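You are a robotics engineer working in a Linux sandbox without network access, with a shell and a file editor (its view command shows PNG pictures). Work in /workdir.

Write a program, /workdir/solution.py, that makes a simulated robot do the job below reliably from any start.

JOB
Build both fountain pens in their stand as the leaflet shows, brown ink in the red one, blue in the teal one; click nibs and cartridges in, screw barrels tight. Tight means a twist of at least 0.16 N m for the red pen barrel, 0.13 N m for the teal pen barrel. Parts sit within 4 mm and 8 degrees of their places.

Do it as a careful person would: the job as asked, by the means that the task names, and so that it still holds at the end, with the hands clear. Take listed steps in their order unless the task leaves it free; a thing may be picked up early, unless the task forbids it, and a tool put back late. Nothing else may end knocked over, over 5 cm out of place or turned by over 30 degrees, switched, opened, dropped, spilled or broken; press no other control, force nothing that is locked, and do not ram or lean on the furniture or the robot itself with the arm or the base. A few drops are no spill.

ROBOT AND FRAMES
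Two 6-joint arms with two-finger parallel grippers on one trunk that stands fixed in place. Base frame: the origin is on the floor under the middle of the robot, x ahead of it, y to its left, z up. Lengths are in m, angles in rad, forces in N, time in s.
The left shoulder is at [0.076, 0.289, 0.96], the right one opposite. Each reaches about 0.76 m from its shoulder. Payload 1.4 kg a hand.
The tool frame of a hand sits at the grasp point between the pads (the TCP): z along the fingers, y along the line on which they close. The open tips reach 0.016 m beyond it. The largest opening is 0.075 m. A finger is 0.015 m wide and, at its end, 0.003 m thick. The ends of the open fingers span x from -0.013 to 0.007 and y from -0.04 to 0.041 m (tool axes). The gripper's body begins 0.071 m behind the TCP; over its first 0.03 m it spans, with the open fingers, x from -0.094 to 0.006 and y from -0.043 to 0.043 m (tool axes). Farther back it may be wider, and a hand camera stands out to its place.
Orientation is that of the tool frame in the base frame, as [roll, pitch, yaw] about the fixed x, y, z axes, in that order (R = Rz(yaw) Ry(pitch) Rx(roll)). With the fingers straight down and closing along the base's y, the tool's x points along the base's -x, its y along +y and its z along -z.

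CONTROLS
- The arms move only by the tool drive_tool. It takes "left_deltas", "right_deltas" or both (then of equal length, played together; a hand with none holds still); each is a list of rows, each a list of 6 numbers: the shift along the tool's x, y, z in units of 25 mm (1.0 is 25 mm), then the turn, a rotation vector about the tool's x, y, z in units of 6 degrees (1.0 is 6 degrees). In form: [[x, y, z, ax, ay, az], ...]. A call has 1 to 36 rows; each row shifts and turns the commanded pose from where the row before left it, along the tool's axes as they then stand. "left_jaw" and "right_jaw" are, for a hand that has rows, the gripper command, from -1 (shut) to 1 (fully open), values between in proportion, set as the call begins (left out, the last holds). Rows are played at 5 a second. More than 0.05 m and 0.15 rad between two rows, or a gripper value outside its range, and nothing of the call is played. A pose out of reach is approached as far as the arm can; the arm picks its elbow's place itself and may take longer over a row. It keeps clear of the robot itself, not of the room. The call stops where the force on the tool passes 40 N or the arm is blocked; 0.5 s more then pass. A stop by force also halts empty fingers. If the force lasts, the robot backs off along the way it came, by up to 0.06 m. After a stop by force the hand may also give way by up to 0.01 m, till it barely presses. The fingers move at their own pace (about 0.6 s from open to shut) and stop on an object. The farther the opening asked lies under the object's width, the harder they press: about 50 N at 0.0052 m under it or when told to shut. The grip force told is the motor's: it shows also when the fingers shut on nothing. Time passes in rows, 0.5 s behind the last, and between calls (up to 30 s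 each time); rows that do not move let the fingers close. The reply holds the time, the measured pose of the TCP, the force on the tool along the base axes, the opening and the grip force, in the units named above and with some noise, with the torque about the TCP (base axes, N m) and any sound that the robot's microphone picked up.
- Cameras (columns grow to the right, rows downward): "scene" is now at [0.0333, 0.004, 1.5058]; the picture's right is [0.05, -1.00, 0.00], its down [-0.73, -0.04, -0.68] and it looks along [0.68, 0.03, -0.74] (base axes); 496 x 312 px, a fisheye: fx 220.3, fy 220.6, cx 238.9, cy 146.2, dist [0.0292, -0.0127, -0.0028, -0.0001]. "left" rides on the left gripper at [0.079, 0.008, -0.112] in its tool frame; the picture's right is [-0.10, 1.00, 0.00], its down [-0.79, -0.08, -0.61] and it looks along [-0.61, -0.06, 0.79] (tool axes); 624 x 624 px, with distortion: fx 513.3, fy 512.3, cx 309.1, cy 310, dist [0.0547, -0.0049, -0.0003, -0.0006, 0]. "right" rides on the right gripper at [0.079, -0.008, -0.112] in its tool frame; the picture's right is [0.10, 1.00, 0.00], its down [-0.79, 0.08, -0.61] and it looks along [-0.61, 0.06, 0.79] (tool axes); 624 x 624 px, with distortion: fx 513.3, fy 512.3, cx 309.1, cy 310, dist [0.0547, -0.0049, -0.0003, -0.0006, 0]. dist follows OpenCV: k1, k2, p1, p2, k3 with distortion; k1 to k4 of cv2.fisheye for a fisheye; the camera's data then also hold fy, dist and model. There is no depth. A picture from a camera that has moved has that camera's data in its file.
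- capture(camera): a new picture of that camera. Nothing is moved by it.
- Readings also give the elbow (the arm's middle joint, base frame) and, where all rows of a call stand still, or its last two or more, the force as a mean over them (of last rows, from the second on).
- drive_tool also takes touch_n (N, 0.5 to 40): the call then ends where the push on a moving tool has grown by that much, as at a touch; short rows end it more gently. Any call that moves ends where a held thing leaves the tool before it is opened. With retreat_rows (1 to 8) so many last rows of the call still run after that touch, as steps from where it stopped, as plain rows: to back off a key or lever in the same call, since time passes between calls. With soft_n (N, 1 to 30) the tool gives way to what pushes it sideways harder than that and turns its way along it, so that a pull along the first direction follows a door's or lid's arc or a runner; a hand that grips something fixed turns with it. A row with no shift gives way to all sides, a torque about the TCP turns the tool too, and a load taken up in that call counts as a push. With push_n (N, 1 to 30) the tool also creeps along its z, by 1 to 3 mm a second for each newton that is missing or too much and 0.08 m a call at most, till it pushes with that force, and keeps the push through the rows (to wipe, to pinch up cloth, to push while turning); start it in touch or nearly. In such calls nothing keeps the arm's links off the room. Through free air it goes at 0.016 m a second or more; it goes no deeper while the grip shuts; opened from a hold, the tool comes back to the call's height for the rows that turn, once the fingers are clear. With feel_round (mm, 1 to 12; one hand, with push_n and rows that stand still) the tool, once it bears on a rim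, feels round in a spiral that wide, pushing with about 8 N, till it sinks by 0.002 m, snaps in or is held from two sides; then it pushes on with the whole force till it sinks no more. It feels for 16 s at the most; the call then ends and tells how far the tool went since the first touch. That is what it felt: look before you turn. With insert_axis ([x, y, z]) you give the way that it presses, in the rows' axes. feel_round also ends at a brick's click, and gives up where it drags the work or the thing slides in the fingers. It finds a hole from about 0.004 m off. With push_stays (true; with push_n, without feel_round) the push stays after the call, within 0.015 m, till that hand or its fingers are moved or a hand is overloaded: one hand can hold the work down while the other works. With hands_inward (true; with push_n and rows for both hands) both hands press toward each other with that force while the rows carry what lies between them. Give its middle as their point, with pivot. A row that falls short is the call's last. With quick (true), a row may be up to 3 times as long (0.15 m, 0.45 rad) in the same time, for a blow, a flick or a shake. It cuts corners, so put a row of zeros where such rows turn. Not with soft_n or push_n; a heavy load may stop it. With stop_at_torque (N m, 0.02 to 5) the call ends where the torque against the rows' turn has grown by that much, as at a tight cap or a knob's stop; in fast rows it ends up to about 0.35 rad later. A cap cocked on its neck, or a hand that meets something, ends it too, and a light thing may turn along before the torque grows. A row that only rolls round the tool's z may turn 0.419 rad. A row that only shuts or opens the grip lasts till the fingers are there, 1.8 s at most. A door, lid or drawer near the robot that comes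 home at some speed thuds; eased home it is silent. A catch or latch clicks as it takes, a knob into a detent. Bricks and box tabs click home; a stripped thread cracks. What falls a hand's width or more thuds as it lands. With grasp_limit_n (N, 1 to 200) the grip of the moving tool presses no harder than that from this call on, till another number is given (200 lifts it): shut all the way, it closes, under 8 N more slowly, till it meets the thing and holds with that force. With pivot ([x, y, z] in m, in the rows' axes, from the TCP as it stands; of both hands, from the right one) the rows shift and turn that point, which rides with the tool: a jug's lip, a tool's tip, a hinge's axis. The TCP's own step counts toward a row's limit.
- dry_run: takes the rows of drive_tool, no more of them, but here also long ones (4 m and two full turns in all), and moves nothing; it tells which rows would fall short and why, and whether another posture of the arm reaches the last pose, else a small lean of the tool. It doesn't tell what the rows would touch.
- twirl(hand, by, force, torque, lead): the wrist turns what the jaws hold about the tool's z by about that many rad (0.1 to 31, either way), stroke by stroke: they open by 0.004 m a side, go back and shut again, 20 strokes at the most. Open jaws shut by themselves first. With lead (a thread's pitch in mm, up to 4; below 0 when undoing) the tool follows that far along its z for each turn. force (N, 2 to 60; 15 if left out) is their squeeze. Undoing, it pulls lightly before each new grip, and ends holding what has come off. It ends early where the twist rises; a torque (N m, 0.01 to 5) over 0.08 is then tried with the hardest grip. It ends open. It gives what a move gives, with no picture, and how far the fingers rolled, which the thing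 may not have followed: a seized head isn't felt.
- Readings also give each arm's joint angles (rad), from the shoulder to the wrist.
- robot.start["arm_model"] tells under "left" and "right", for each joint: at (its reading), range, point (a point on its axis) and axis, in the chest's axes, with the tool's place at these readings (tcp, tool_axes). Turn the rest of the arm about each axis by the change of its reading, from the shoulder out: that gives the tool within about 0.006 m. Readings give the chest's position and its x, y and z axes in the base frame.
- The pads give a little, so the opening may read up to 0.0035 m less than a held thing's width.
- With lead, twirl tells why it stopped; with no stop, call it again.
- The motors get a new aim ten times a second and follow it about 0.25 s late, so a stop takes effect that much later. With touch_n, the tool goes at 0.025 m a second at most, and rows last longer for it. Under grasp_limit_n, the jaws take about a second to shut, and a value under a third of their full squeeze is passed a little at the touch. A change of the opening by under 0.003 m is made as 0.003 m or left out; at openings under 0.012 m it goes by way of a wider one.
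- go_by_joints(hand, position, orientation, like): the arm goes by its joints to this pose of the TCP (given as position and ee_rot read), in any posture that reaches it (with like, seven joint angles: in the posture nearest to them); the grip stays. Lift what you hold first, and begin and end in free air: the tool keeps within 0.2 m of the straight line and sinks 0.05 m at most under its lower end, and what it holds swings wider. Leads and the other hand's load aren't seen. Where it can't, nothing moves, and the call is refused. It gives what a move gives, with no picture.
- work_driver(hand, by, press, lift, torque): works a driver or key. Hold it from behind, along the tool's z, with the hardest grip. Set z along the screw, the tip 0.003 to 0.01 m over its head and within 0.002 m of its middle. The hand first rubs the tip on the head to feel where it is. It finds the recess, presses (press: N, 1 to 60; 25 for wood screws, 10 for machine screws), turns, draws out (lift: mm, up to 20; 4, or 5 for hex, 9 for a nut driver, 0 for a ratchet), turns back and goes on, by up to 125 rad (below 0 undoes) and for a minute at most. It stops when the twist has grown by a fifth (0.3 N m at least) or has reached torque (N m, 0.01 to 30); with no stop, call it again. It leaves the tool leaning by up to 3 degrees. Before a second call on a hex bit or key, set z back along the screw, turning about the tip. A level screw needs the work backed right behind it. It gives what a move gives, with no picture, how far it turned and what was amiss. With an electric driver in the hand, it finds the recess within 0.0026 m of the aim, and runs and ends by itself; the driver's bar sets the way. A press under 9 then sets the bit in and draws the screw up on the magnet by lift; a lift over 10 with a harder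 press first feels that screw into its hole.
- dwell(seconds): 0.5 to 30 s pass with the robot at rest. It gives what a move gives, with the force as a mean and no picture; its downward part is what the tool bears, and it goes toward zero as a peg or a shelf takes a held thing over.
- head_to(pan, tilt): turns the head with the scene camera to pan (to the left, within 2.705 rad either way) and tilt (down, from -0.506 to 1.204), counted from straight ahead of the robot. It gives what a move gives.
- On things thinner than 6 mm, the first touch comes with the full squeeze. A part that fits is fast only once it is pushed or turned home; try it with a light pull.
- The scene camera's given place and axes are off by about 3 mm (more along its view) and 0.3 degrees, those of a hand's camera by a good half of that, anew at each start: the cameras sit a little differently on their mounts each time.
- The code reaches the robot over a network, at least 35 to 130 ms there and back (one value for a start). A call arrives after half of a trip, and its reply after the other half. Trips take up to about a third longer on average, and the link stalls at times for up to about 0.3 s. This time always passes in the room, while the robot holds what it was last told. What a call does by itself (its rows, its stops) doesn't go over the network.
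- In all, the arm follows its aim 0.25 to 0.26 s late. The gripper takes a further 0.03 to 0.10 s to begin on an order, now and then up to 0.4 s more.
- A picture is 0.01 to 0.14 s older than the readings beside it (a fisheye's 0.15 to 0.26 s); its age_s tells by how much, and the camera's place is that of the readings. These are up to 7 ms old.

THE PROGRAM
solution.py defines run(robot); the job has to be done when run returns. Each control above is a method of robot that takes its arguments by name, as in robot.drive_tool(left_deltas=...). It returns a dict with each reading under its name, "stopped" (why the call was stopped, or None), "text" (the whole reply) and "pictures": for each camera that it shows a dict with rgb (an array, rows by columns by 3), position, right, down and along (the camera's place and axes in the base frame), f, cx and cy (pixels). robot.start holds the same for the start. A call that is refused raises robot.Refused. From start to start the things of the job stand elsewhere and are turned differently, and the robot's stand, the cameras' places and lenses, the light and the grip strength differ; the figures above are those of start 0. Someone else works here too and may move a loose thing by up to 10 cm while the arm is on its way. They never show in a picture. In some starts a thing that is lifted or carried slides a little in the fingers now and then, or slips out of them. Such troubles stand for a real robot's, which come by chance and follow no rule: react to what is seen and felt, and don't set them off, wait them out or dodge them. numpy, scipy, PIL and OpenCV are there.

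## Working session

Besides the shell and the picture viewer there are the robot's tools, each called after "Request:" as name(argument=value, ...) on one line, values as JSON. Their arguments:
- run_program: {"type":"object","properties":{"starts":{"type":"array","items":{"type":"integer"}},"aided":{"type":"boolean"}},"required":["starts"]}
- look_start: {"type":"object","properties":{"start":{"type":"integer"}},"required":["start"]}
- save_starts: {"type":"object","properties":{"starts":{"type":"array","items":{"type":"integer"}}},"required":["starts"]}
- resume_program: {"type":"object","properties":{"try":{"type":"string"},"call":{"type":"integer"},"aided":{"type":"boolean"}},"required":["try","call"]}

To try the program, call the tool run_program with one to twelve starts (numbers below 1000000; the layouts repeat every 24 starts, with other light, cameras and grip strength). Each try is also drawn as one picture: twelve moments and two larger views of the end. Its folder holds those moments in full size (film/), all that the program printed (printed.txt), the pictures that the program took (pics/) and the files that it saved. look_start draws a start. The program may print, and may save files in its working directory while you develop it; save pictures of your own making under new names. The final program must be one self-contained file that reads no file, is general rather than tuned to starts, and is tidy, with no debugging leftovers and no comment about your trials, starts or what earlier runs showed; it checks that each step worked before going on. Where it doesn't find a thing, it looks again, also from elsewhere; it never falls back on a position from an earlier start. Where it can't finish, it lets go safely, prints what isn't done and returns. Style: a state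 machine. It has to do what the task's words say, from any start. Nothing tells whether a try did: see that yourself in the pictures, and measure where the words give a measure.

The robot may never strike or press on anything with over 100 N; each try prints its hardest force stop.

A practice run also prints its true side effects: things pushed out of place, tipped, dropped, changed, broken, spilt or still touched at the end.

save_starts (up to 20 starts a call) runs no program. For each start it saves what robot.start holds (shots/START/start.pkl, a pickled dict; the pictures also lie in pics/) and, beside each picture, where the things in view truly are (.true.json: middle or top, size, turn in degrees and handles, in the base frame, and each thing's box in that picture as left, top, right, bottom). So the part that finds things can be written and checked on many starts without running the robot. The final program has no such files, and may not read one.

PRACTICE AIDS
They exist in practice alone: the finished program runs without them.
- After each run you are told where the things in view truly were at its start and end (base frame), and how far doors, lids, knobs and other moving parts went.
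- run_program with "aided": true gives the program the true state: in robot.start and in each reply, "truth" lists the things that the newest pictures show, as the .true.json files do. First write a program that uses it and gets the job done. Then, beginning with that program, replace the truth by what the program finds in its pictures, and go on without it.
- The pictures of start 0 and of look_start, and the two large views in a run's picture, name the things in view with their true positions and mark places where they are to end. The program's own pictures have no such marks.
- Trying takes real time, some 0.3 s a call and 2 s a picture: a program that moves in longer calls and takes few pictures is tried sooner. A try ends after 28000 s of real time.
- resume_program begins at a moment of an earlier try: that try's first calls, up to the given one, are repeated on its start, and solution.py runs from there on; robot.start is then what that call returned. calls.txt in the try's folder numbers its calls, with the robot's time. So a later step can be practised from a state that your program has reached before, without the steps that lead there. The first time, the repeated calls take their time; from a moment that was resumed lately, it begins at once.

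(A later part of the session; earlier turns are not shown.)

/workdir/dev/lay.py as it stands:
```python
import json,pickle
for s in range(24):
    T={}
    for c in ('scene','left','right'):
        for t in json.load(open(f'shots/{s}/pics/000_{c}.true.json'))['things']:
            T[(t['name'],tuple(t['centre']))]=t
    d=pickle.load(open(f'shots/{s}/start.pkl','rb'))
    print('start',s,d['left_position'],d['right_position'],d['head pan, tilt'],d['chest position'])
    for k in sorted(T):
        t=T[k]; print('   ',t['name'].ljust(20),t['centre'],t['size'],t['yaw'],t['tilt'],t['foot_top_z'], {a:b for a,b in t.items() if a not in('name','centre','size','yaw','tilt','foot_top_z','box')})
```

View /workdir/runs/004_start0/pics/007_left.png

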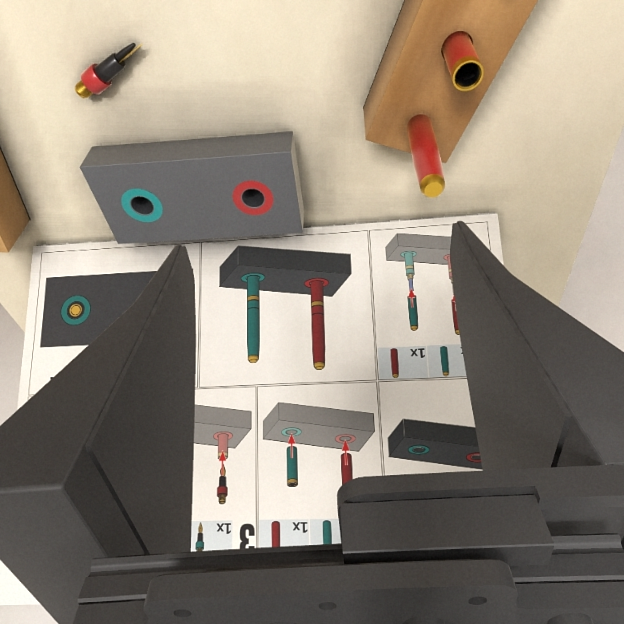

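View /workdir/runs/004_start0/pics/013_left.png

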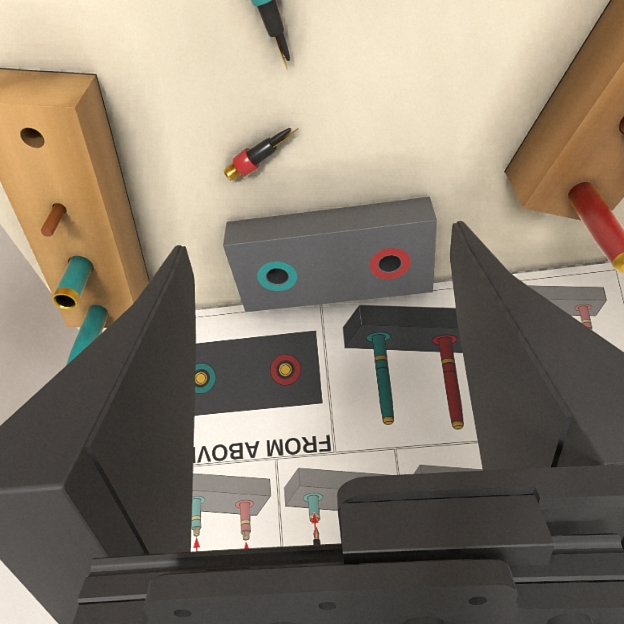

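View /workdir/runs/004_start0/film.png

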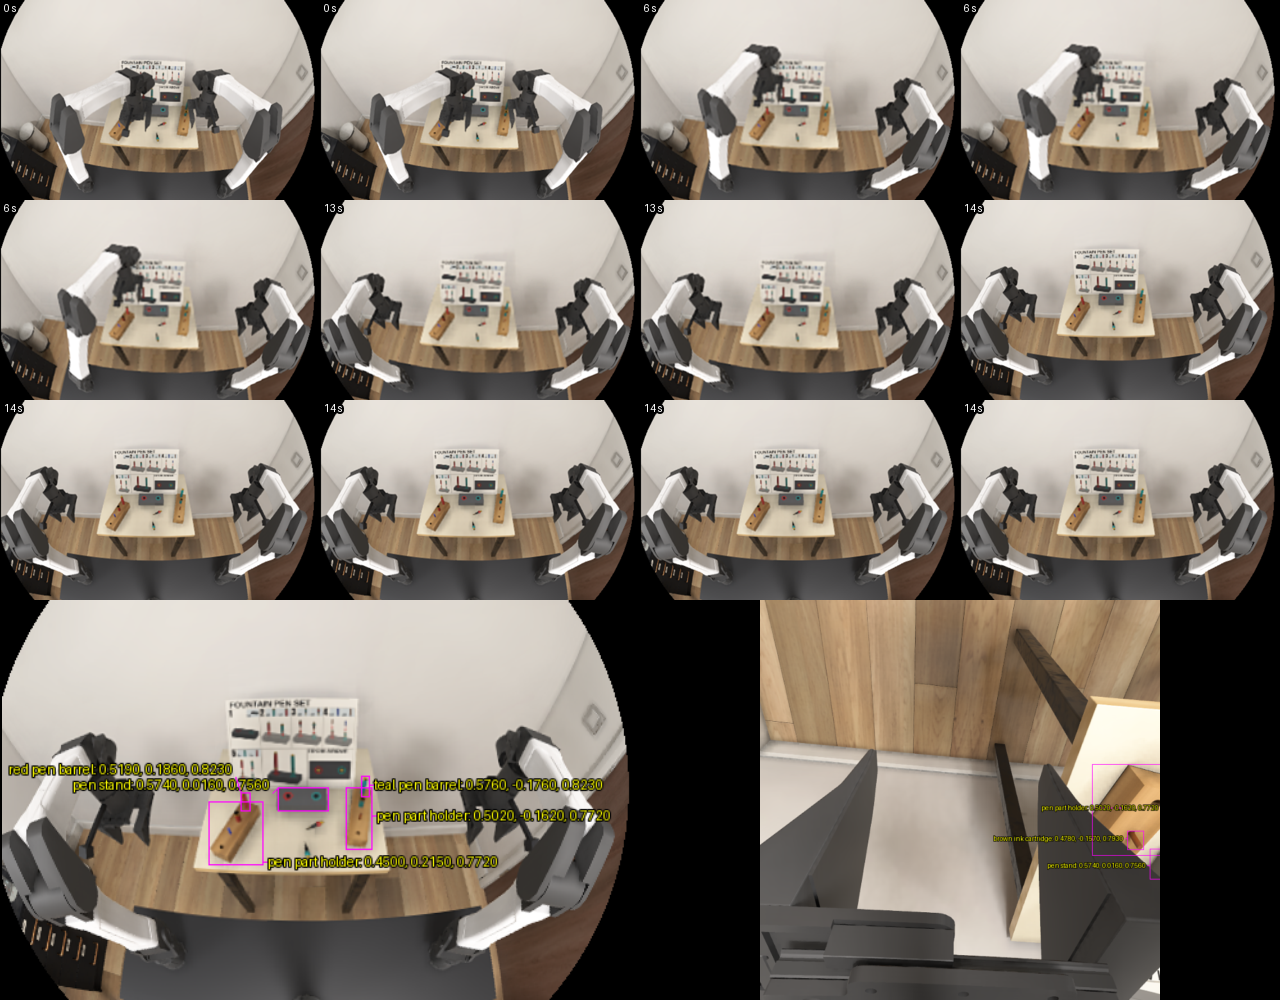

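```bash
cd /workdir; cat > dev/k0.py <<'E'
import pickle,numpy as np
from scipy.spatial.transform import Rotation as Rot
np.set_printoptions(precision=4,suppress=True,linewidth=150)
def fk(m,q):
    P=np.array(m['point']);A=np.array(m['axis']);d=np.array(q)-m['at']
    R=np.eye(3);t=np.zeros(3);pts=[];axs=[]
    for i in range(7):
        pts.append(R@P[i]+t);axs.append(R@A[i])
        if i==2: continue
        Ri=Rot.from_rotvec(A[i]/np.linalg.norm(A[i])*d[i]).as_matrix()
        t=t+R@(P[i]-Ri@P[i]);R=R@Ri
    return R@np.array(m['tcp'])+t,R@np.array(m['tool_axes']).T,np.array(pts),np.array(axs)
for s in (0,1,7):
    d=pickle.load(open(f'shots/{s}/start.pkl','rb'))
    for h in('left','right'):
        m=d['arm_model'][h]
        p,R,pts,axs=fk(m,[0,0,0,np.pi/2,0,np.pi/2,0])
        print(s,h,p);print(R); 
        if s==0: print(np.hstack([pts,axs]))
E
python3 dev/k0.py
```

```text
0 left [0.5653 0.3    0.28  ]
[[ 0.0001  0.      1.    ]
 [-0.0001  1.     -0.0001]
 [-1.     -0.      0.0002]]
[[ 0.06    0.3    -0.0409  0.      0.     -1.    ]
 [ 0.0801  0.3     0.      0.      1.      0.    ]
 [ 0.0801  0.3     0.      0.      0.      0.    ]
 [ 0.08    0.3     0.264   0.      1.      0.    ]
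 [ 0.325   0.3     0.324   0.      1.     -0.    ]
 [ 0.399   0.3     0.3635 -0.0001  0.      1.    ]
 [ 0.4343  0.3     0.324  -1.      0.0001 -0.0002]]
0 right [ 0.5653 -0.3     0.28  ]
[[-0.     -0.0001  1.    ]
 [ 0.      1.      0.    ]
 [-1.     -0.      0.    ]]
[[ 0.06   -0.3    -0.0409  0.      0.      1.    ]
 [ 0.08   -0.2999  0.     -0.0001  1.      0.    ]
 [ 0.08   -0.2999  0.      0.      0.      0.    ]
 [ 0.08   -0.3     0.264  -0.0001  1.     -0.    ]
 [ 0.325  -0.2999  0.324  -0.0001  1.     -0.    ]
 [ 0.399  -0.2999  0.3635 -0.     -0.0001 -1.    ]
 [ 0.4343 -0.2999  0.324   1.      0.      0.    ]]
1 left [0.5653 0.3    0.28  ]
[[ 0.     -0.0001  1.    ]
 [-0.0001  1.      0.0001]
 [-1.     -0.      0.0001]]
1 right [ 0.5654 -0.2999  0.2801]
[[-0.     -0.0002  1.    ]
 [-0.      1.      0.0002]
 [-1.      0.     -0.    ]]
7 left [0.5653 0.3    0.2801]
[[ 0.0001  0.0001  1.    ]
 [ 0.      1.     -0.0001]
 [-1.     -0.      0.0001]]
7 right [ 0.5653 -0.3     0.28  ]
[[-0.     -0.0001  1.    ]
 [ 0.      1.      0.0001]
 [-1.      0.0001  0.    ]]
```

```bash
cd /workdir; cat > dev/kin.py <<'E'
import numpy as np, pickle
from scipy.spatial.transform import Rotation as Rot
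np.set_printoptions(precision=4,suppress=True,linewidth=170)
def Rx(a): c,s=np.cos(a),np.sin(a); return np.array([[1,0,0],[0,c,-s],[0,s,c]])
def Ry(a): c,s=np.cos(a),np.sin(a); return np.array([[c,0,s],[0,1,0],[-s,0,c]])
def Rz(a): c,s=np.cos(a),np.sin(a); return np.array([[c,-s,0],[s,c,0],[0,0,1]])
def rv(R): return Rot.from_matrix(R).as_rotvec()
def rm(v): return Rot.from_rotvec(v).as_matrix()
rad=np.radians; deg=np.degrees
DOWN=np.diag([-1.,1,-1])
SIDE={'left':1,'right':-1}
L1=0.264; L2=np.hypot(0.245,0.06); A2=np.arctan2(0.06,0.245); L3=0.074; TOOL=np.array([0.044,0,0.1663])
LO=np.array([-2.583,-1.536,0.035,-1.536,0.035,-2.059]); HI=np.array([3.019,2.059,3.054,1.536,3.107,2.059])
def base(h): return np.array([0.06,0.3*SIDE[h],0.96])
def fk(h,q):
    s=SIDE[h]; R=Rz(-s*q[0]); p=base(h)+R@[0.02,0,0]
    R=R@Ry(q[1]); p=p+R@[0,0,L1]
    R=R@Ry(q[2]-np.pi/2); p=p+R@[0.245,0,0.06]
    R=R@Ry(q[3]); p=p+R@[L3,0,0]
    R=R@Rz(s*(q[4]-np.pi/2))@Rx(-s*q[5])@Ry(np.pi/2)
    return p+R@TOOL,R
def ik(h,p,R):
    s=SIDE[h]; W=p-R@TOOL-base(h); yaw=np.arctan2(W[1],W[0])
    M=Rz(-yaw)@R@Ry(-np.pi/2); z=M[:,0]
    a=np.arcsin(np.clip(z[1],-1,1)); pit=np.arctan2(-z[2],z[0])
    N=Rz(-a)@Ry(-pit)@M; roll=np.arctan2(N[2,1],N[1,1])
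    r=np.hypot(W[0],W[1])-0.02-L3*np.cos(pit); zz=W[2]+L3*np.sin(pit); d=np.hypot(r,zz)
    if d>L1+L2-1e-4: return None
    e=np.arctan2(zz,r); b=np.arccos(np.clip((L1*L1+d*d-L2*L2)/(2*L1*d),-1,1)); g=np.arccos(np.clip((L1*L1+L2*L2-d*d)/(2*L1*L2),-1,1))
    q1=np.pi/2-e-b; q2=np.pi-g+A2
    return np.array([-s*yaw,q1,q2,pit-q1-q2+np.pi/2,np.pi/2+s*a,-s*roll])
def margin(h,p,R):
    q=ik(h,p,R)
    if q is None: return -1
    return min((q-LO).min(),(HI-q).min(),q[2]-A2)
def pose(r,h): return np.array(r[h+'_position']), Rot.from_euler('xyz', r[h+'_ee_rot']).as_matrix()
def joints(r,h): q=r[h+'_joint angles']; return np.array(q[:2]+q[3:])
def rows_to(p,R,p1,R1,step=0.03,ang=0.12):
    v=rv(R.T@R1)
    n=int(max(1,np.ceil(np.linalg.norm(p1-p)/step),np.ceil(np.linalg.norm(v)/ang)))
    out=[];Rc=R.copy()
    for i in range(n):
        out.append(list(Rc.T@(p1-p)/n/0.025)+list(v/n/np.radians(6)))
        Rc=Rc@rm(v/n)
    return [[float(x) for x in r] for r in out]
def orient(yaw,tilt,roll=0): return Rz(yaw)@Ry(-tilt)@DOWN@Rz(roll)
E
cat > dev/t.py <<'E'
from kin import *
for s in range(6):
    d=pickle.load(open(f'../shots/{s}/start.pkl','rb'))
    for h in SIDE:
        p,R=pose(d,h); q=joints(d,h); p1,R1=fk(h,q)
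        print(p1-p,deg(rv(R.T@R1)),ik(h,p,R)-q)
q=np.array([.3,.5,1.2,.3,1.0,.7])
for h in SIDE: print(ik(h,*fk(h,q)))
E
cd dev; python3 t.py
cat > e1.py <<'E'
def run(robot):
    r=robot.start
    cmd={h:pose(r,h) for h in SIDE}
    def go(h,p1,R1,**k):
        nonlocal r
        p1=np.array(p1,float)
        r=robot.drive_tool(**{h+'_deltas':rows_to(*cmd[h],p1,R1)},**k)
        cmd[h]=(p1,R1)
        p,R=pose(r,h)
        q=ik(h,p1,R1)
        print(h,'err',(p-p1)*1000,deg(rv(R@R1.T)),'dq',deg(joints(r,h)-q), r['stopped'],r[h+'_ft_force'],r['t'])
        return r
    go('right',[0.28,-0.4,1.0],DOWN)
    for p,t in(([0.45,0.17,1.02],50),([0.47,0.05,1.02],50),([0.47,-0.05,1.02],50),([0.52,0.15,1.06],60),([0.54,0.05,1.06],60),([0.54,-0.05,1.06],60),([0.52,0.17,0.98],45)):
        R=orient(0,rad(t)); print(margin('left',np.array(p),R))
        go('left',p,R)
        robot.capture(camera='left')
    R=orient(0,rad(30));p=np.array([0.45,0.1,0.92])
    go('left',p,R)
    for ax in range(3):
        for k in [1]*8+[-1]*8:
            p=p+np.eye(3)[ax]*0.002*k
            go('left',p,R)
E
cat > build.sh <<'E'
#!/bin/bash
cd /workdir/dev; cat "$@" > ../solution.py
E
chmod +x build.sh; ./build.sh kin.py e1.py
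```

```text
[ 0.     -0.0002 -0.0003] [-0.0273 -0.0008  0.0228] [-0.0007 -0.0008 -0.      0.0006 -0.0004 -0.0003]
[ 0.0001  0.0004 -0.    ] [-0.0811  0.0232 -0.0228] [-0.0002 -0.0009  0.0009  0.      0.0015  0.0002]
[ 0.0001 -0.     -0.0004] [-0.003  -0.0324 -0.0201] [ 0.      0.0004 -0.002   0.0022  0.0002 -0.0003]
[-0.0005  0.0001 -0.    ] [-0.0492  0.02   -0.0256] [-0.0006  0.0018 -0.0021  0.0004  0.0009 -0.0001]
[-0.0003  0.0001 -0.0001] [-0.0476  0.0793 -0.0128] [-0.     -0.0002 -0.0004 -0.0004 -0.0013 -0.0002]
[-0.0002 -0.0005 -0.0004] [ 0.0045  0.1197 -0.022 ] [ 0.0016 -0.001  -0.001  -0.0001  0.0002  0.002 ]
[0.0002 0.0001 0.0001] [ 0.082  -0.04   -0.0466] [ 0.0007  0.0013 -0.0014  0.0016  0.0006 -0.0001]
[-0.0001 -0.0001  0.    ] [-0.0388  0.0339 -0.0225] [ 0.0005 -0.0002  0.0003 -0.0006  0.0008  0.0009]
[-0.0003 -0.0002 -0.0006] [-0.0429 -0.0176  0.0206] [-0.0012  0.0003 -0.0027  0.0022 -0.0008 -0.0008]
[0.0001 0.0002 0.    ] [-0.0539 -0.0438  0.0311] [ 0.      0.0004 -0.0002  0.0009  0.0006 -0.0006]
[-0.     -0.      0.0002] [ 0.0708 -0.0688  0.038 ] [ 0.0007  0.0008  0.0002 -0.0004  0.0016  0.0014]
[-0.0001  0.0001 -0.    ] [-0.0351  0.0691  0.0346] [ 0.0002 -0.0006  0.0004 -0.0008  0.0009 -0.0004]
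[0.3 0.5 1.2 0.3 1.  0.7]
[0.3 0.5 1.2 0.3 1.  0.7]
```

Request:
run_program(starts=[0])

```text
start 0: the program ran to its end; ended at 54 s after 64 calls; force stops 0; side effects: none; picture: runs/005_start0/film.png
truly, at the start (base frame, m): pen stand middle [0.574, 0.016, 0.756], turned -91.0 degrees; teal desk pen cap middle [0.527, -0.167, 0.794], turned -11.0 degrees; red nib section middle [0.477, -0.022, 0.748], turned -153.0 degrees; brown ink cartridge middle [0.478, -0.157, 0.793], turned -11.0 degrees; teal nib section middle [0.395, 0.001, 0.748], turned 10.0 degrees; blue ink cartridge middle [0.427, 0.225, 0.793], turned -23.0 degrees; teal pen barrel middle [0.576, -0.176, 0.823], turned -11.0 degrees; pen part holder middle [0.502, -0.162, 0.772], turned -11.0 degrees; pen part holder middle [0.45, 0.215, 0.772], turned -23.0 degrees; pen leaflet middle [0.724, 0.05, 0.873], turned -90.0 degrees
truly, at the end (base frame, m): pen stand middle [0.574, 0.016, 0.756], turned -91.0 degrees; brown ink cartridge middle [0.478, -0.157, 0.793], turned -11.0 degrees; teal pen barrel middle [0.576, -0.176, 0.823], turned -11.0 degrees; pen part holder middle [0.45, 0.215, 0.772], turned -23.0 degrees; pen leaflet middle [0.724, 0.05, 0.873], turned -90.0 degrees; pen part holder middle [0.502, -0.162, 0.772], turned -11.0 degrees
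53] dq [-0.4985  0.7261  0.6968  0.1032  0.0924 -0.7036] None [-0.1, 1.4, -1.4] 39.6
left err [-3.3  5.9 -9.3] [ 1.1413  1.3994 -0.3745] dq [-0.4626  0.6147  0.9054 -0.0512 -0.0198 -0.8202] None [-1.4, 2.7, -2.9] 40.4
left err [-4.3  5.9 -9.2] [ 1.0398  1.2857 -0.4295] dq [-0.4253  0.3866  1.2322 -0.2075 -0.1313 -0.8785] None [-2.5, 2.2, -2.8] 41.2
left err [ -3.3   5.3 -10.1] [ 0.8873  1.1733 -0.3984] dq [-0.4253  0.4769  1.3981 -0.5209 -0.1313 -0.7639] None [-2.8, 1.8, -3.1] 41.9
left err [ -2.2   4.6 -10.9] [ 0.7844  1.003  -0.3389] dq [-0.3107  0.4493  1.5106 -0.9497 -0.1313 -0.7639] None [-3.1, 2.5, -3.2] 42.7
left err [ -1.8   4.  -11. ] [ 0.7334  0.8888 -0.3664] dq [-0.3107  0.5333  1.4551 -1.0927 -0.1313 -0.7639] None [-2.6, 2.9, -3.4] 43.5
left err [ -1.4   3.8 -11.2] [ 0.7334  0.8888 -0.3664] dq [-0.3107  0.6141  1.4035 -1.1219 -0.1313 -0.7639] None [-1.8, 2.2, -3.0] 44.3
left err [ -1.8   3.7 -12.1] [ 0.7844  1.003  -0.3389] dq [-0.3107  0.6916  1.4704 -1.1518 -0.1313 -0.7639] None [-2.3, 2.2, -3.2] 45.0
left err [ -2.    3.9 -12.8] [ 0.8859  1.0587 -0.3975] dq [-0.3107  0.7661  1.5414 -1.1825 -0.1313 -0.7639] None [-2.5, 1.6, -3.8] 45.8
left err [ -2.2   3.9 -14.1] [ 0.8873  1.1733 -0.3984] dq [-0.3107  0.8373  1.6736 -1.2714 -0.1313 -0.7639] None [-2.0, 2.5, -3.9] 46.6
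left err [ -2.3   4.  -14.6] [ 0.8873  1.1733 -0.3984] dq [-0.3107  0.9052  1.7525 -1.3037 -0.1313 -0.7639] None [-2.0, 1.7, -3.9] 47.4
left err [ -2.3   3.9 -12.3] [ 0.8873  1.1733 -0.3984] dq [-0.3107  0.8373  1.2725 -0.813  -0.1313 -0.7639] None [-1.0, 2.0, -2.5] 48.1
left err [ -2.2   3.8 -10.2] [ 0.8873  1.1733 -0.3984] dq [-0.3107  0.7661  0.9111 -0.3804 -0.1313 -0.7639] None [-0.4, 1.2, -1.6] 48.9
left err [-2.2  3.7 -8.2] [ 0.8873  1.1733 -0.3984] dq [-0.3107  0.6916  0.5537  0.0514 -0.1313 -0.7639] None [0.2, 1.0, -0.5] 49.7
left err [-2.2  3.7 -6.2] [ 0.8873  1.1733 -0.3984] dq [-0.3107  0.6141  0.2003  0.4824 -0.1313 -0.7639] None [0.9, -0.3, -1.1] 50.5
left err [-2.2  3.6 -4.2] [ 0.8873  1.1733 -0.3984] dq [-0.1961  0.5333 -0.1492  0.8554 -0.1313 -0.7639] None [2.3, 0.1, -0.5] 51.2
left err [-2.2  3.5 -2.2] [ 0.8873  1.1733 -0.3984] dq [-0.1961  0.4493 -0.4947  1.2849 -0.1313 -0.6494] None [2.2, 0.0, 0.6] 52.0
left err [-1.   2.6  0.1] [ 0.6835  0.8891 -0.3946] dq [-0.1961  0.3623 -0.8364  1.3698 -0.1313 -0.6494] None [3.8, -1.0, 1.4] 52.8
left err [0.4 1.8 2.5] [ 0.53    0.4893 -0.4203] dq [-0.1961  0.272  -1.1742  1.3395 -0.1313 -0.6494] None [3.0, -1.6, 1.6] 53.5
```

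```bash
cd /workdir; cat runs/005_start0/printed.txt | head -48; ls runs/005_start0/pics; python3 -c "
import cv2,glob,numpy as np
fs=sorted(glob.glob('runs/005_start0/pics/*left.png'))[1:]
ims=[cv2.imread(f)[::-1,::-1] for f in fs]
cv2.imwrite('dev/m.png',np.vstack([np.hstack(ims[i*3:i*3+3]) for i in range(2)]))
"
```

```text
right err [ 4.8 -0.1 -7.7] [ 0.0978  0.5145 -1.4668] dq [ 0.2342  1.4218  0.271  -1.2684  0.1263  1.6666] None [2.2, 0.3, -1.2] 2.2
1.085304730007676
left err [-2.4 -5.9 -7.8] [-0.5218  2.5    -0.2079] dq [ 0.4425  1.6846 -1.3614  2.1947 -0.8984  1.3904] None [5.7, -3.9, 3.8] 4.5
0.9454863606765385
left err [-1.4 -1.2  2.7] [-0.975  -0.5894 -1.4927] dq [-0.1869 -1.2832  1.6487 -1.9202 -1.4043 -1.0354] None [-5.1, 4.6, -3.8] 6.1
0.699158333950489
left err [-0.3 -3.3  6.4] [-1.5151 -0.8277 -1.3442] dq [ 0.0282 -1.5562  1.7711 -2.4546 -1.2391 -0.9983] None [-5.5, 8.1, -4.5] 7.5
1.1772348437452376
left err [ 1.7  2.  -9.7] [0.7109 1.6777 1.9886] dq [ 0.1892  1.7849 -1.3572  1.9118  1.8469  1.4113] None [7.2, -3.8, 2.6] 9.8
1.0173872856940522
left err [-1.7 -0.9  4.8] [-0.729  -0.6158 -1.7662] dq [-0.2078 -1.3907  1.5404 -1.6015 -1.8113 -1.1428] None [-7.1, 6.2, -4.5] 11.3
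0.49244617282640757
left err [ 0.3 -3.7  9.4] [-1.4753 -1.0313 -1.7296] dq [-0.1792 -1.6085  1.5116 -2.3704 -1.6676 -1.0709] None [-8.1, 8.9, -7.1] 12.7
1.0846726805366442
left err [  0.7   3.5 -11. ] [1.207  1.7486 1.8447] dq [ 0.1188  1.923  -1.1458  1.4136  1.7551  1.0711] None [7.7, -3.2, 1.4] 15.0
left err [ 7.4 -2.  12.5] [-0.9704 -2.7117 -1.0764] dq [-0.1961 -1.3322 -0.0856 -1.7545 -0.1313 -1.3369] None [-1.2, 0.3, 1.8] 16.4
left err [ 3.3 -1.5 10.3] [-0.9605 -2.029  -0.4872] dq [-0.0526 -1.4693  0.4242 -1.2919 -0.0672 -0.6314] None [-3.8, 2.0, 0.2] 17.2
left err [0.3 0.  6.1] [-0.5232 -1.2831 -0.4006] dq [-0.0249 -1.3213  0.9383 -1.0046 -0.0035 -0.5   ] None [-5.4, 3.9, -1.4] 18.0
left err [-1.8  0.8  2.9] [-0.2778 -0.8246 -0.3681] dq [ 0.1161 -1.232   1.3995 -0.8924  0.0597 -0.3698] None [-7.5, 4.8, -1.2] 18.7
left err [-2.9  0.3  3.5] [-0.2778 -0.8246 -0.3681] dq [ 0.1414 -1.488   1.5213 -0.9556  0.1225 -0.2408] None [-7.6, 3.8, -2.1] 19.5
left err [-2.9 -0.1  3. ] [-0.277  -0.8249 -0.2535] dq [ 0.2801 -1.4591  1.5331 -1.0795  0.1848 -0.113 ] None [-7.0, 5.2, -2.1] 20.3
left err [-2.7 -1.2  3.7] [-0.3263 -0.9968 -0.283 ] dq [ 0.3602 -1.3172  1.4349 -1.0922  0.2466  0.0137] None [-7.2, 4.7, -1.9] 21.1
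left err [-3.6 -1.9  3.6] [-0.3263 -0.9968 -0.283 ] dq [ 0.4966 -1.406   1.5706 -1.1083  0.1933  0.1392] None [-7.4, 3.2, -2.3] 21.8
left err [-3.1 -1.6  3.5] [-0.3247 -0.9973 -0.1005] dq [ 0.4025 -1.4965  1.6537 -1.1853  0.2542  0.2636] None [-7.9, 4.2, -2.6] 22.6
left err [-1.1 -1.6  3.6] [-0.3247 -0.9973 -0.1005] dq [ 0.2674 -1.1195  0.9976 -1.051   0.1933  0.1392] None [-6.0, 2.8, -1.1] 23.4
left err [ 0.9 -1.7  3.7] [-0.3247 -0.9973 -0.1005] dq [ 0.2457 -0.7442  0.4609 -0.8057  0.132   0.0137] None [-3.4, 2.0, 0.3] 24.1
left err [ 2.7 -2.1  3.8] [-0.3247 -0.9973 -0.1005] dq [ 0.1082 -0.3705  0.0434 -0.6784  0.1848 -0.113 ] None [-1.0, 0.3, 0.1] 24.9
left err [ 4.3 -2.3  3.9] [-0.3258 -0.9969 -0.2257] dq [ 0.0841  0.0017 -0.484  -0.5545  0.1225 -0.2408] None [1.3, -0.3, 0.3] 25.7
left err [ 5.9 -2.9  3.7] [-0.3756 -0.9967 -0.312 ] dq [ 0.0015  0.3723 -1.0069 -0.4341  0.0597 -0.3698] None [3.4, -1.4, 1.1] 26.5
left err [ 5.9 -2.8  1.9] [-0.1789 -0.7102 -0.3099] dq [-0.0249  0.6268 -1.2389 -0.317  -0.0035 -0.5   ] None [4.3, -2.9, 2.2] 27.2
left err [ 6.2 -1.4 -0.5] [-0.0212 -0.3094 -0.3895] dq [-0.1672  0.9944 -1.2374 -0.2033 -0.0672 -0.5168] None [5.2, -2.3, 0.6] 28.0
left err [ 5.1  0.2 -4.2] [ 0.379   0.3188 -0.3905] dq [-0.3107  1.3607 -1.0596 -0.2075 -0.1313 -0.6494] None [5.7, -2.7, 0.0] 28.8
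left err [ 3.5 -1.1 -5.8] [ 0.5295  0.4899 -0.3057] dq [-0.0615  1.5887 -0.9854 -0.0512 -0.0198 -0.4191] None [6.8, -4.2, 0.8] 29.6
left err [ 3.6 -1.8 -6.4] [ 0.5304  0.6045 -0.3062] dq [ 0.0744  1.8148 -1.1939  0.1032  0.0924 -0.3026] None [7.0, -3.1, 0.0] 30.3
left err [ 1.8 -1.8 -9.2] [ 0.7829  1.0042 -0.167 ] dq [ 0.1543  1.9815 -1.0551  0.2558  0.2055 -0.0705] None [6.4, -5.1, 0.8] 31.1
left err [ 0.6 -2.8 -9.4] [ 0.8838  1.1182 -0.1115] dq [ 0.4073  1.9744 -1.0272  0.4065  0.2047  0.1625] None [7.3, -5.1, 1.6] 31.9
left err [ 0.7 -4.2 -8.5] [ 0.7829  1.1195 -0.0532] dq [ 0.5469  2.0798 -1.2821  0.5553  0.3193  0.3964] None [7.2, -5.4, 0.8] 32.6
left err [ -0.2  -2.5 -10.2] [0.933  1.4068 0.2009] dq [ 0.4013  2.126  -1.0752  0.7024  0.4348  0.5166] None [7.2, -5.5, 0.4] 33.4
left err [ 0.  -2.2 -9.1] [0.9795 1.294  0.459 ] dq [ 0.4862  2.0556 -1.1511  0.8476  0.551   0.695 ] None [7.0, -3.7, -0.2] 34.2
left err [-0.5 -1.8 -9.7] [1.1315 1.4073 0.4276] dq [ 0.4004  2.0405 -1.1662  0.9911  0.668   0.7025] None [7.0, -4.3, 1.0] 35.0
left err [-0.5  0.5 -9.7] [1.1315 1.4073 0.4276] dq [ 0.1424  1.8264 -0.8647  0.8476  0.551   0.3513] None [5.1, -4.5, -0.3] 35.7
left err [-1.1  1.6 -9.6] [1.1343 1.405  0.1984] dq [ 0.0003  1.6104 -0.5595  0.7024  0.4348  0.1155] None [4.8, -2.2, -0.8] 36.5
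left err [-1.3  2.7 -9.5] [1.135  1.4045 0.1411] dq [-0.026   1.3923 -0.2508  0.5553  0.3193 -0.1193] None [3.4, -1.7, -0.7] 37.3
left err [-1.3  4.4 -9.5] [1.135  1.4045 0.1411] dq [-0.2803  1.1722  0.0615  0.4065  0.2047 -0.2386] None [1.7, -0.3, -1.2] 38.1
left err [-1.6  5.6 -9.4] [1.1364 1.4033 0.0265] dq [-0.476   0.9502  0.3773  0.2558  0.0909 -0.4716] None [0.2, 1.4, -1.3] 38.9
left err [-2.3  6.2 -9.5] [ 1.1385  1.4016 -0.1453] dq [-0.4985  0.7261  0.6968  0.1032  0.0924 -0.7036] None [-0.1, 1.4, -1.4] 39.6
left err [-3.3  5.9 -9.3] [ 1.1413  1.3994 -0.3745] dq [-0.4626  0.6147  0.9054 -0.0512 -0.0198 -0.8202] None [-1.4, 2.7, -2.9] 40.4
left err [-4.3  5.9 -9.2] [ 1.0398  1.2857 -0.4295] dq [-0.4253  0.3866  1.2322 -0.2075 -0.1313 -0.8785] None [-2.5, 2.2, -2.8] 41.2
000_left.json
000_left.png
000_right.json
000_right.png
000_scene.json
000_scene.png
003_left.json
003_left.png
006_left.json
006_left.png
008_left.json
008_left.png
010_left.json
010_left.png
013_left.json
013_left.png
015_left.json
015_left.png
017_left.json
017_left.png
```

View /workdir/dev/m.png

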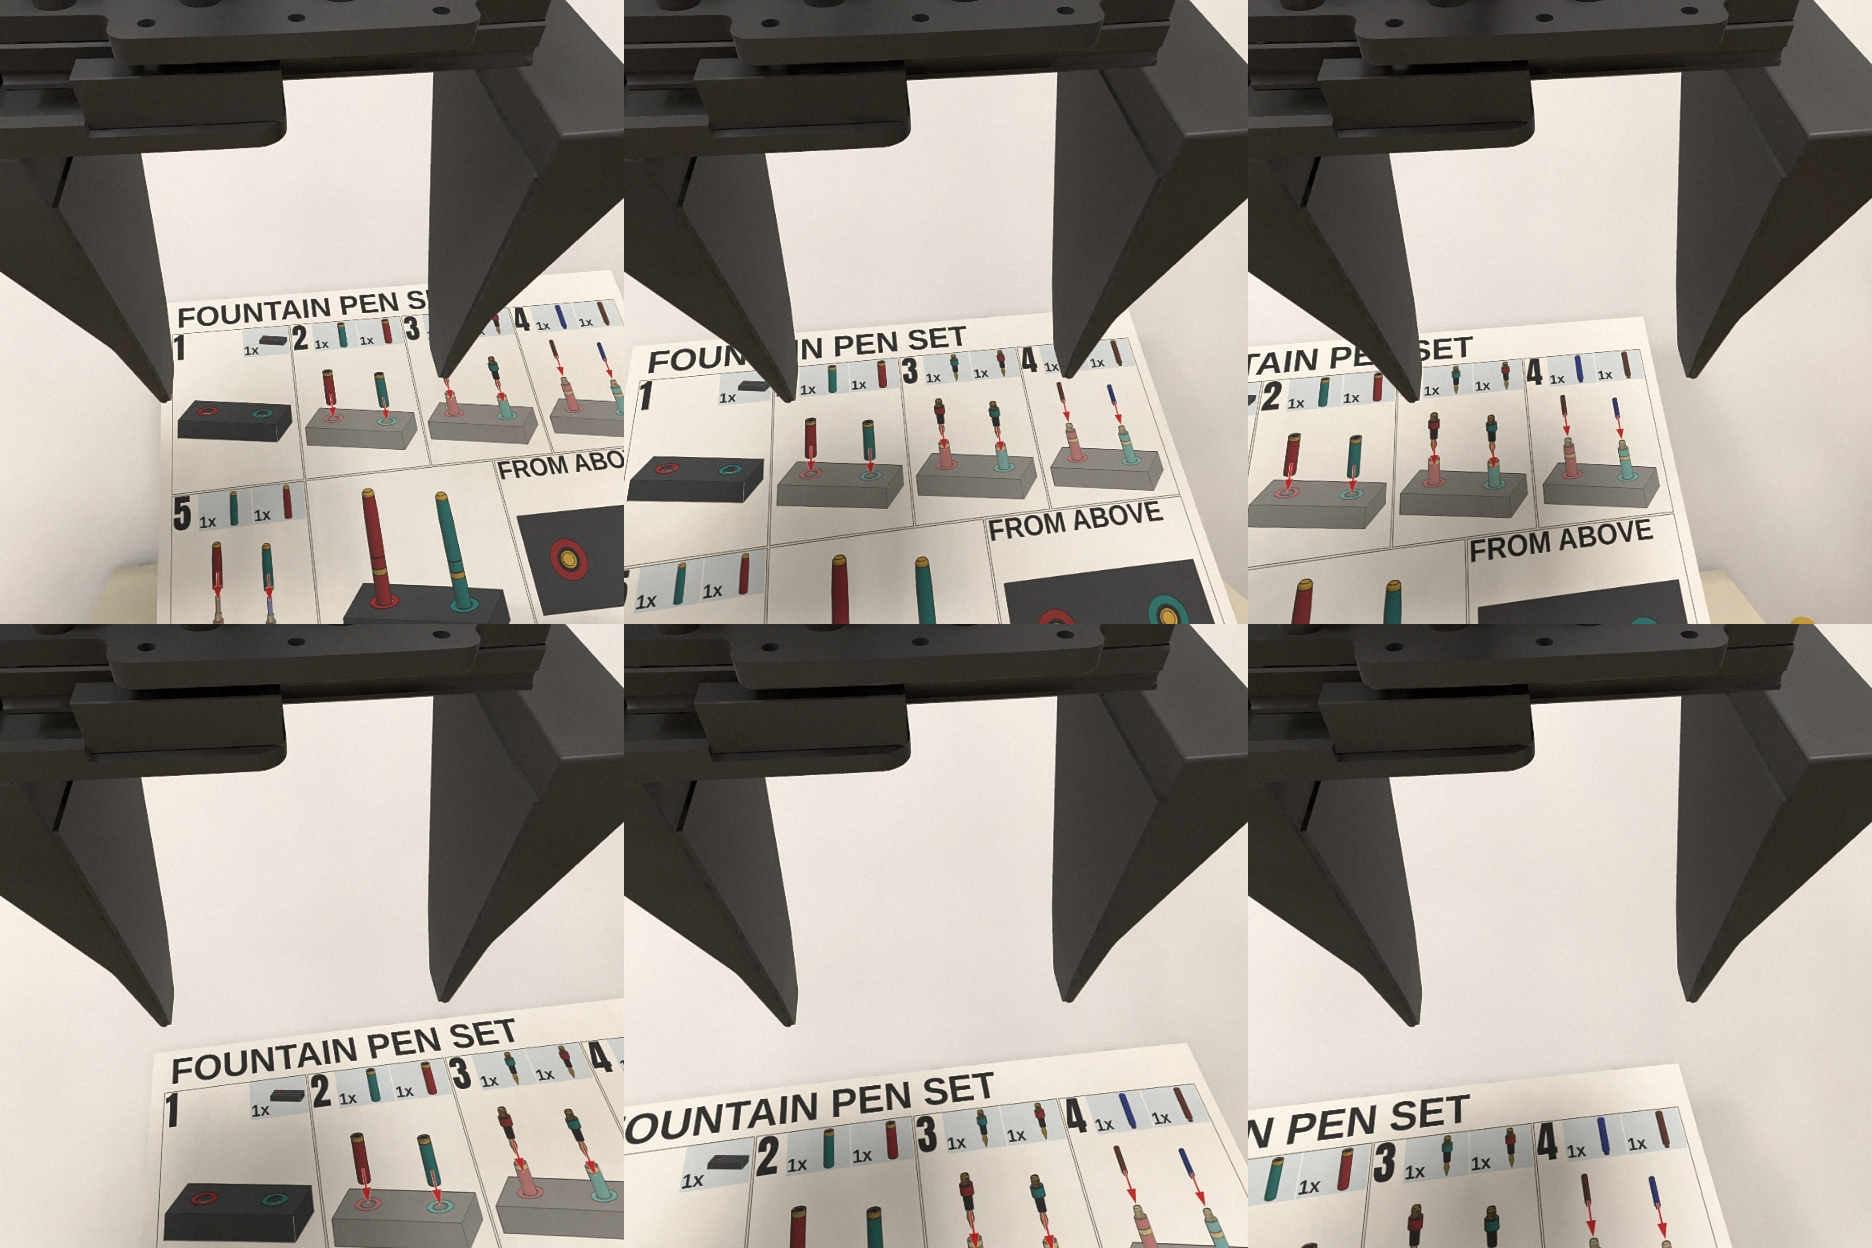

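```bash
cd /workdir; df -h . | tail -1
cd dev; cat > log.py <<'E'
class Log:
    def __init__(s,robot):
        s._r=robot; s.start=robot.start; s.Refused=robot.Refused; s.L=[('start',{},s._strip(robot.start))]
    def _strip(s,r):
        d=dict(r); d['pictures']={c:{k:v for k,v in p.items() if k!='rgb'} for c,p in r.get('pictures',{}).items()}; return d
    def __getattr__(s,n):
        f=getattr(s._r,n)
        def g(**k):
            r=f(**k); s.L.append((n,k,s._strip(r))); return r
        return g
    def note(s,*a): s.L.append(('note',a,{}))
    def save(s): pickle.dump(s.L,open('log.pkl','wb'))
def run(robot):
    robot=Log(robot)
    try: main(robot)
    finally: robot.save()
E
cat > e2.py <<'E'
def main(robot):
    r=robot.start
    cmd={h:pose(r,h) for h in SIDE}
    def go(h,p1,R1,**k):
        nonlocal r
        p1=np.array(p1,float)
        if margin(h,p1,R1)<0.05: print('skip',p1); return False
        r=robot.drive_tool(**{h+'_deltas':rows_to(*cmd[h],p1,R1)+[[0]*6]*3},**k)
        cmd[h]=(p1,R1); robot.note('cmd',h,p1,R1)
        if r['stopped']: print(r['stopped'])
        return True
    for h in SIDE: go(h,[0.28,0.4*SIDE[h],1.0],DOWN)
    robot.head_to(pan=0,tilt=1.0); T=robot.capture(camera='scene')['truth']
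    st=np.array([t for t in T if t['name']=='pen stand'][0]['centre'])
    for h in SIDE:
        s=SIDE[h]
        ho=np.array([t for t in T if t['name']=='pen part holder' and t['centre'][1]*s>0][0]['centre'])
        for (dx,dy,z,yaw,tilt,roll) in [(0.03,0,0.92,0,20,0),(0.05,0,0.90,-40,30,0),(0.05,0,0.90,40,30,0),(0.03,-0.02,0.89,-70,35,0),(0.07,0.0,0.89,70,30,0),(0.0,0,0.90,0,35,0)]:
            if go(h,[ho[0]+dx,ho[1]+dy*s,z],orient(rad(yaw*s),rad(tilt),rad(roll))): robot.capture(camera=h)
        for (dx,dy,z,yaw,tilt,roll) in [(0,0,0.92,-35,20,0),(0,0,0.87,-35,30,0),(0,0,0.84,-35,40,0),(0,0,0.87,0,30,0),(0,0,0.88,-60,30,0),(-0.02,0.02,0.9,-35,0,0),(-0.02,0.02,0.9,0,0,0),(-0.02,0.02,0.9,30,0,0),(-0.02,0.02,0.9,-90,0,0),(0.03,0,0.95,-20,10,0),(0,0,0.92,-35,20,0)]:
            if go(h,[st[0]+dx,st[1]+dy*s,z],orient(rad(yaw*s),rad(tilt),rad(roll))): robot.capture(camera=h)
        p=np.array([0.35,0.25*s,0.95]);R=orient(0,0.3)
        r=robot.go_by_joints(hand=h,position=list(p),orientation=list(Rot.from_matrix(R).as_euler('xyz')))
        print(r['text']); cmd[h]=(p,R); robot.note('cmd',h,p,R)
        print(deg(joints(r,h)-ik(h,p,R)))
        r=robot.dwell(seconds=2); robot.note('cmd',h,p,R)
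        go(h,[0.28,0.4*s,1.0],DOWN,**{h+'_jaw':-1}); robot.capture(camera=h)
E
./build.sh kin.py e2.py log.py
```

```text
/dev/vda        252G  1.5G   80G   2% /
```

Request:
run_program(starts=[21], aided=true)

```text
start 21: the program ran to its end; ended at 106 s after 68 calls; force stops 0; side effects: none; picture: runs/006_start21/film.png
truly, at the start (base frame, m): pen stand middle [0.444, 0.015, 0.756], turned -98.0 degrees; teal desk pen cap middle [0.442, -0.204, 0.794], turned -2.0 degrees; red nib section middle [0.424, -0.118, 0.748], turned 139.0 degrees; brown ink cartridge middle [0.392, -0.203, 0.793], turned -2.0 degrees; red pen barrel middle [0.523, 0.227, 0.823], turned -2.0 degrees; blue ink cartridge middle [0.423, 0.231, 0.793], turned -2.0 degrees; teal pen barrel middle [0.492, -0.206, 0.823], turned -2.0 degrees; pen part holder middle [0.417, -0.203, 0.772], turned -2.0 degrees; pen part holder middle [0.448, 0.23, 0.772], turned -2.0 degrees; pen leaflet middle [0.647, -0.041, 0.873], turned -96.0 degrees
truly, at the end (base frame, m): pen stand middle [0.444, 0.015, 0.756], turned -98.0 degrees; red desk pen cap middle [0.473, 0.229, 0.794], turned -2.0 degrees; teal desk pen cap middle [0.442, -0.204, 0.794], turned -2.0 degrees; brown ink cartridge middle [0.392, -0.203, 0.793], turned -2.0 degrees; red pen barrel middle [0.524, 0.227, 0.823], turned -4.0 degrees; blue ink cartridge middle [0.423, 0.231, 0.793], turned -2.0 degrees; teal pen barrel middle [0.492, -0.206, 0.823], turned -2.0 degrees; pen part holder middle [0.448, 0.23, 0.772], turned -2.0 degrees; pen part holder middle [0.417, -0.203, 0.772], turned -2.0 degrees
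skip [0.424 0.035 0.9  ]
skip [0.474 0.015 0.95 ]
t: 53.6
left_position: [0.3478, 0.2491, 0.9501]
left_ee_rot: [-3.142, 0.276, 3.115]
left_ft_force: [3.8, -1.0, 2.1]
left_torque: [-0.01, 0.1, -0.05]
left_finger_gap: 0.075
left_grasp_force: 0.0
left_joint angles: [0.176, -0.003, 0.0, 1.936, 0.937, 1.611, 0.143]
left_elbow: [0.079, 0.2969, 1.2239]
right_position: [0.2783, -0.3976, 0.9985]
right_ee_rot: [3.129, -0.018, 3.135]
right_ft_force: [2.7, -1.7, 0.4]
right_torque: [0.08, 0.05, -0.07]
right_finger_gap: 0.075
right_grasp_force: 0.1
right_joint angles: [-0.36, 0.051, 0.0, 1.703, 1.408, 1.566, -0.353]
right_elbow: [0.091, -0.312, 1.2238]
chest position: [0.0, -0.0001, 0.96]
chest axes: [[1.0, 0.0001, 0.0], [-0.0001, 1.0, 0.0], [0.0, 0.0, 1.0]]
head pan, tilt: [0.0, 1.002]
[ 0.0607  0.8221 -0.9574  1.5157 -0.6448 -1.3909]
skip [ 0.424 -0.005  0.9  ]
skip [ 0.424 -0.005  0.9  ]
skip [ 0.424 -0.005  0.9  ]
skip [0.474 0.015 0.95 ]
t: 101.2
left_position: [0.2799, 0.4008, 0.9998]
left_ee_rot: [3.13, 0.015, -3.131]
left_ft_force: [-2.5, -2.0, -1.8]
left_torque: [0.08, -0.02, 0.06]
left_finger_gap: 0.0
left_grasp_force: 38.4
left_joint angles: [-0.363, 0.024, 0.0, 1.719, 1.379, 1.576, -0.353]
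left_elbow: [0.0849, 0.309, 1.224]
right_position: [0.345, -0.2508, 0.9479]
right_ee_rot: [-3.131, 0.264, -3.117]
right_ft_force: [5.5, 2.0, 0.8]
right_torque: [-0.03, 0.08, 0.07]
right_finger_gap: 0.075
right_grasp_force: 0.0
right_joint angles: [0.178, 0.0, 0.0, 1.941, 0.942, 1.621, 0.148]
right_elbow: [0.08, -0.296, 1.224]
chest position: [0.0, -0.0001, 0.96]
chest axes: [[1.0, -0.0001, 0.0], [0.0001, 1.0, 0.0], [0.0, 0.0, 1.0]]
head pan, tilt: [0.0, 1.002]
[ 0.1753  0.994  -0.6709  1.8022 -0.0719 -1.1044]
```

```bash
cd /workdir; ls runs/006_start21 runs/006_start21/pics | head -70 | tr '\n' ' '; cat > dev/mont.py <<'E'
import cv2,glob,numpy as np,sys
def mont(ims,cols=3,scale=1.0,out='/workdir/dev/m.png'):
    ims=[cv2.resize(i,None,fx=scale,fy=scale,interpolation=cv2.INTER_AREA if scale<1 else cv2.INTER_CUBIC) for i in ims]
    H=max(i.shape[0] for i in ims);W=max(i.shape[1] for i in ims)
    rows=(len(ims)+cols-1)//cols
    M=np.zeros((rows*H,cols*W,3),np.uint8)
    for k,i in enumerate(ims): M[k//cols*H:k//cols*H+i.shape[0],k%cols*W:k%cols*W+i.shape[1]]=i
    cv2.imwrite(out,M)
if __name__=='__main__':
    cols=int(sys.argv[1]);sc=float(sys.argv[2]);ims=[]
    for f in sys.argv[3:]:
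        im=cv2.imread(f)
        if 'scene' not in f and 'film' not in f: im=im[::-1,::-1].copy()
        cv2.putText(im,f.split('/')[-1][:-4],(5,25),0,0.9,(0,255,255),2); ims.append(im)
    mont(ims,cols,sc)
E
python3 dev/mont.py 4 0.6 $(ls runs/006_start21/pics/*left.png | tail -n +2)
```

```text
runs/006_start21: calls.txt film film.png log.pkl pics printed.txt solution.py  runs/006_start21/pics: 000_left.json 000_left.png 000_right.json 000_right.png 000_scene.json 000_scene.png 005_scene.json 005_scene.png 007_left.json 007_left.png 010_left.json 010_left.png 012_left.json 012_left.png 015_left.json 015_left.png 018_left.json 018_left.png 020_left.json 020_left.png 023_left.json 023_left.png 025_left.json 025_left.png 027_left.json 027_left.png 030_left.json 030_left.png 032_left.json 032_left.png 035_left.json 035_left.png 037_left.json 037_left.png 040_left.json 040_left.png 042_left.json 042_left.png 047_left.json 047_left.png 050_right.json 050_right.png 052_right.json 052_right.png 055_right.json 055_right.png 057_right.json 057_right.png 060_right.json 060_right.png 062_right.json 062_right.png 065_right.json 065_right.png 067_right.json 067_right.png 069_right.json 069_right.png 072_right.json 072_right.png 
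```

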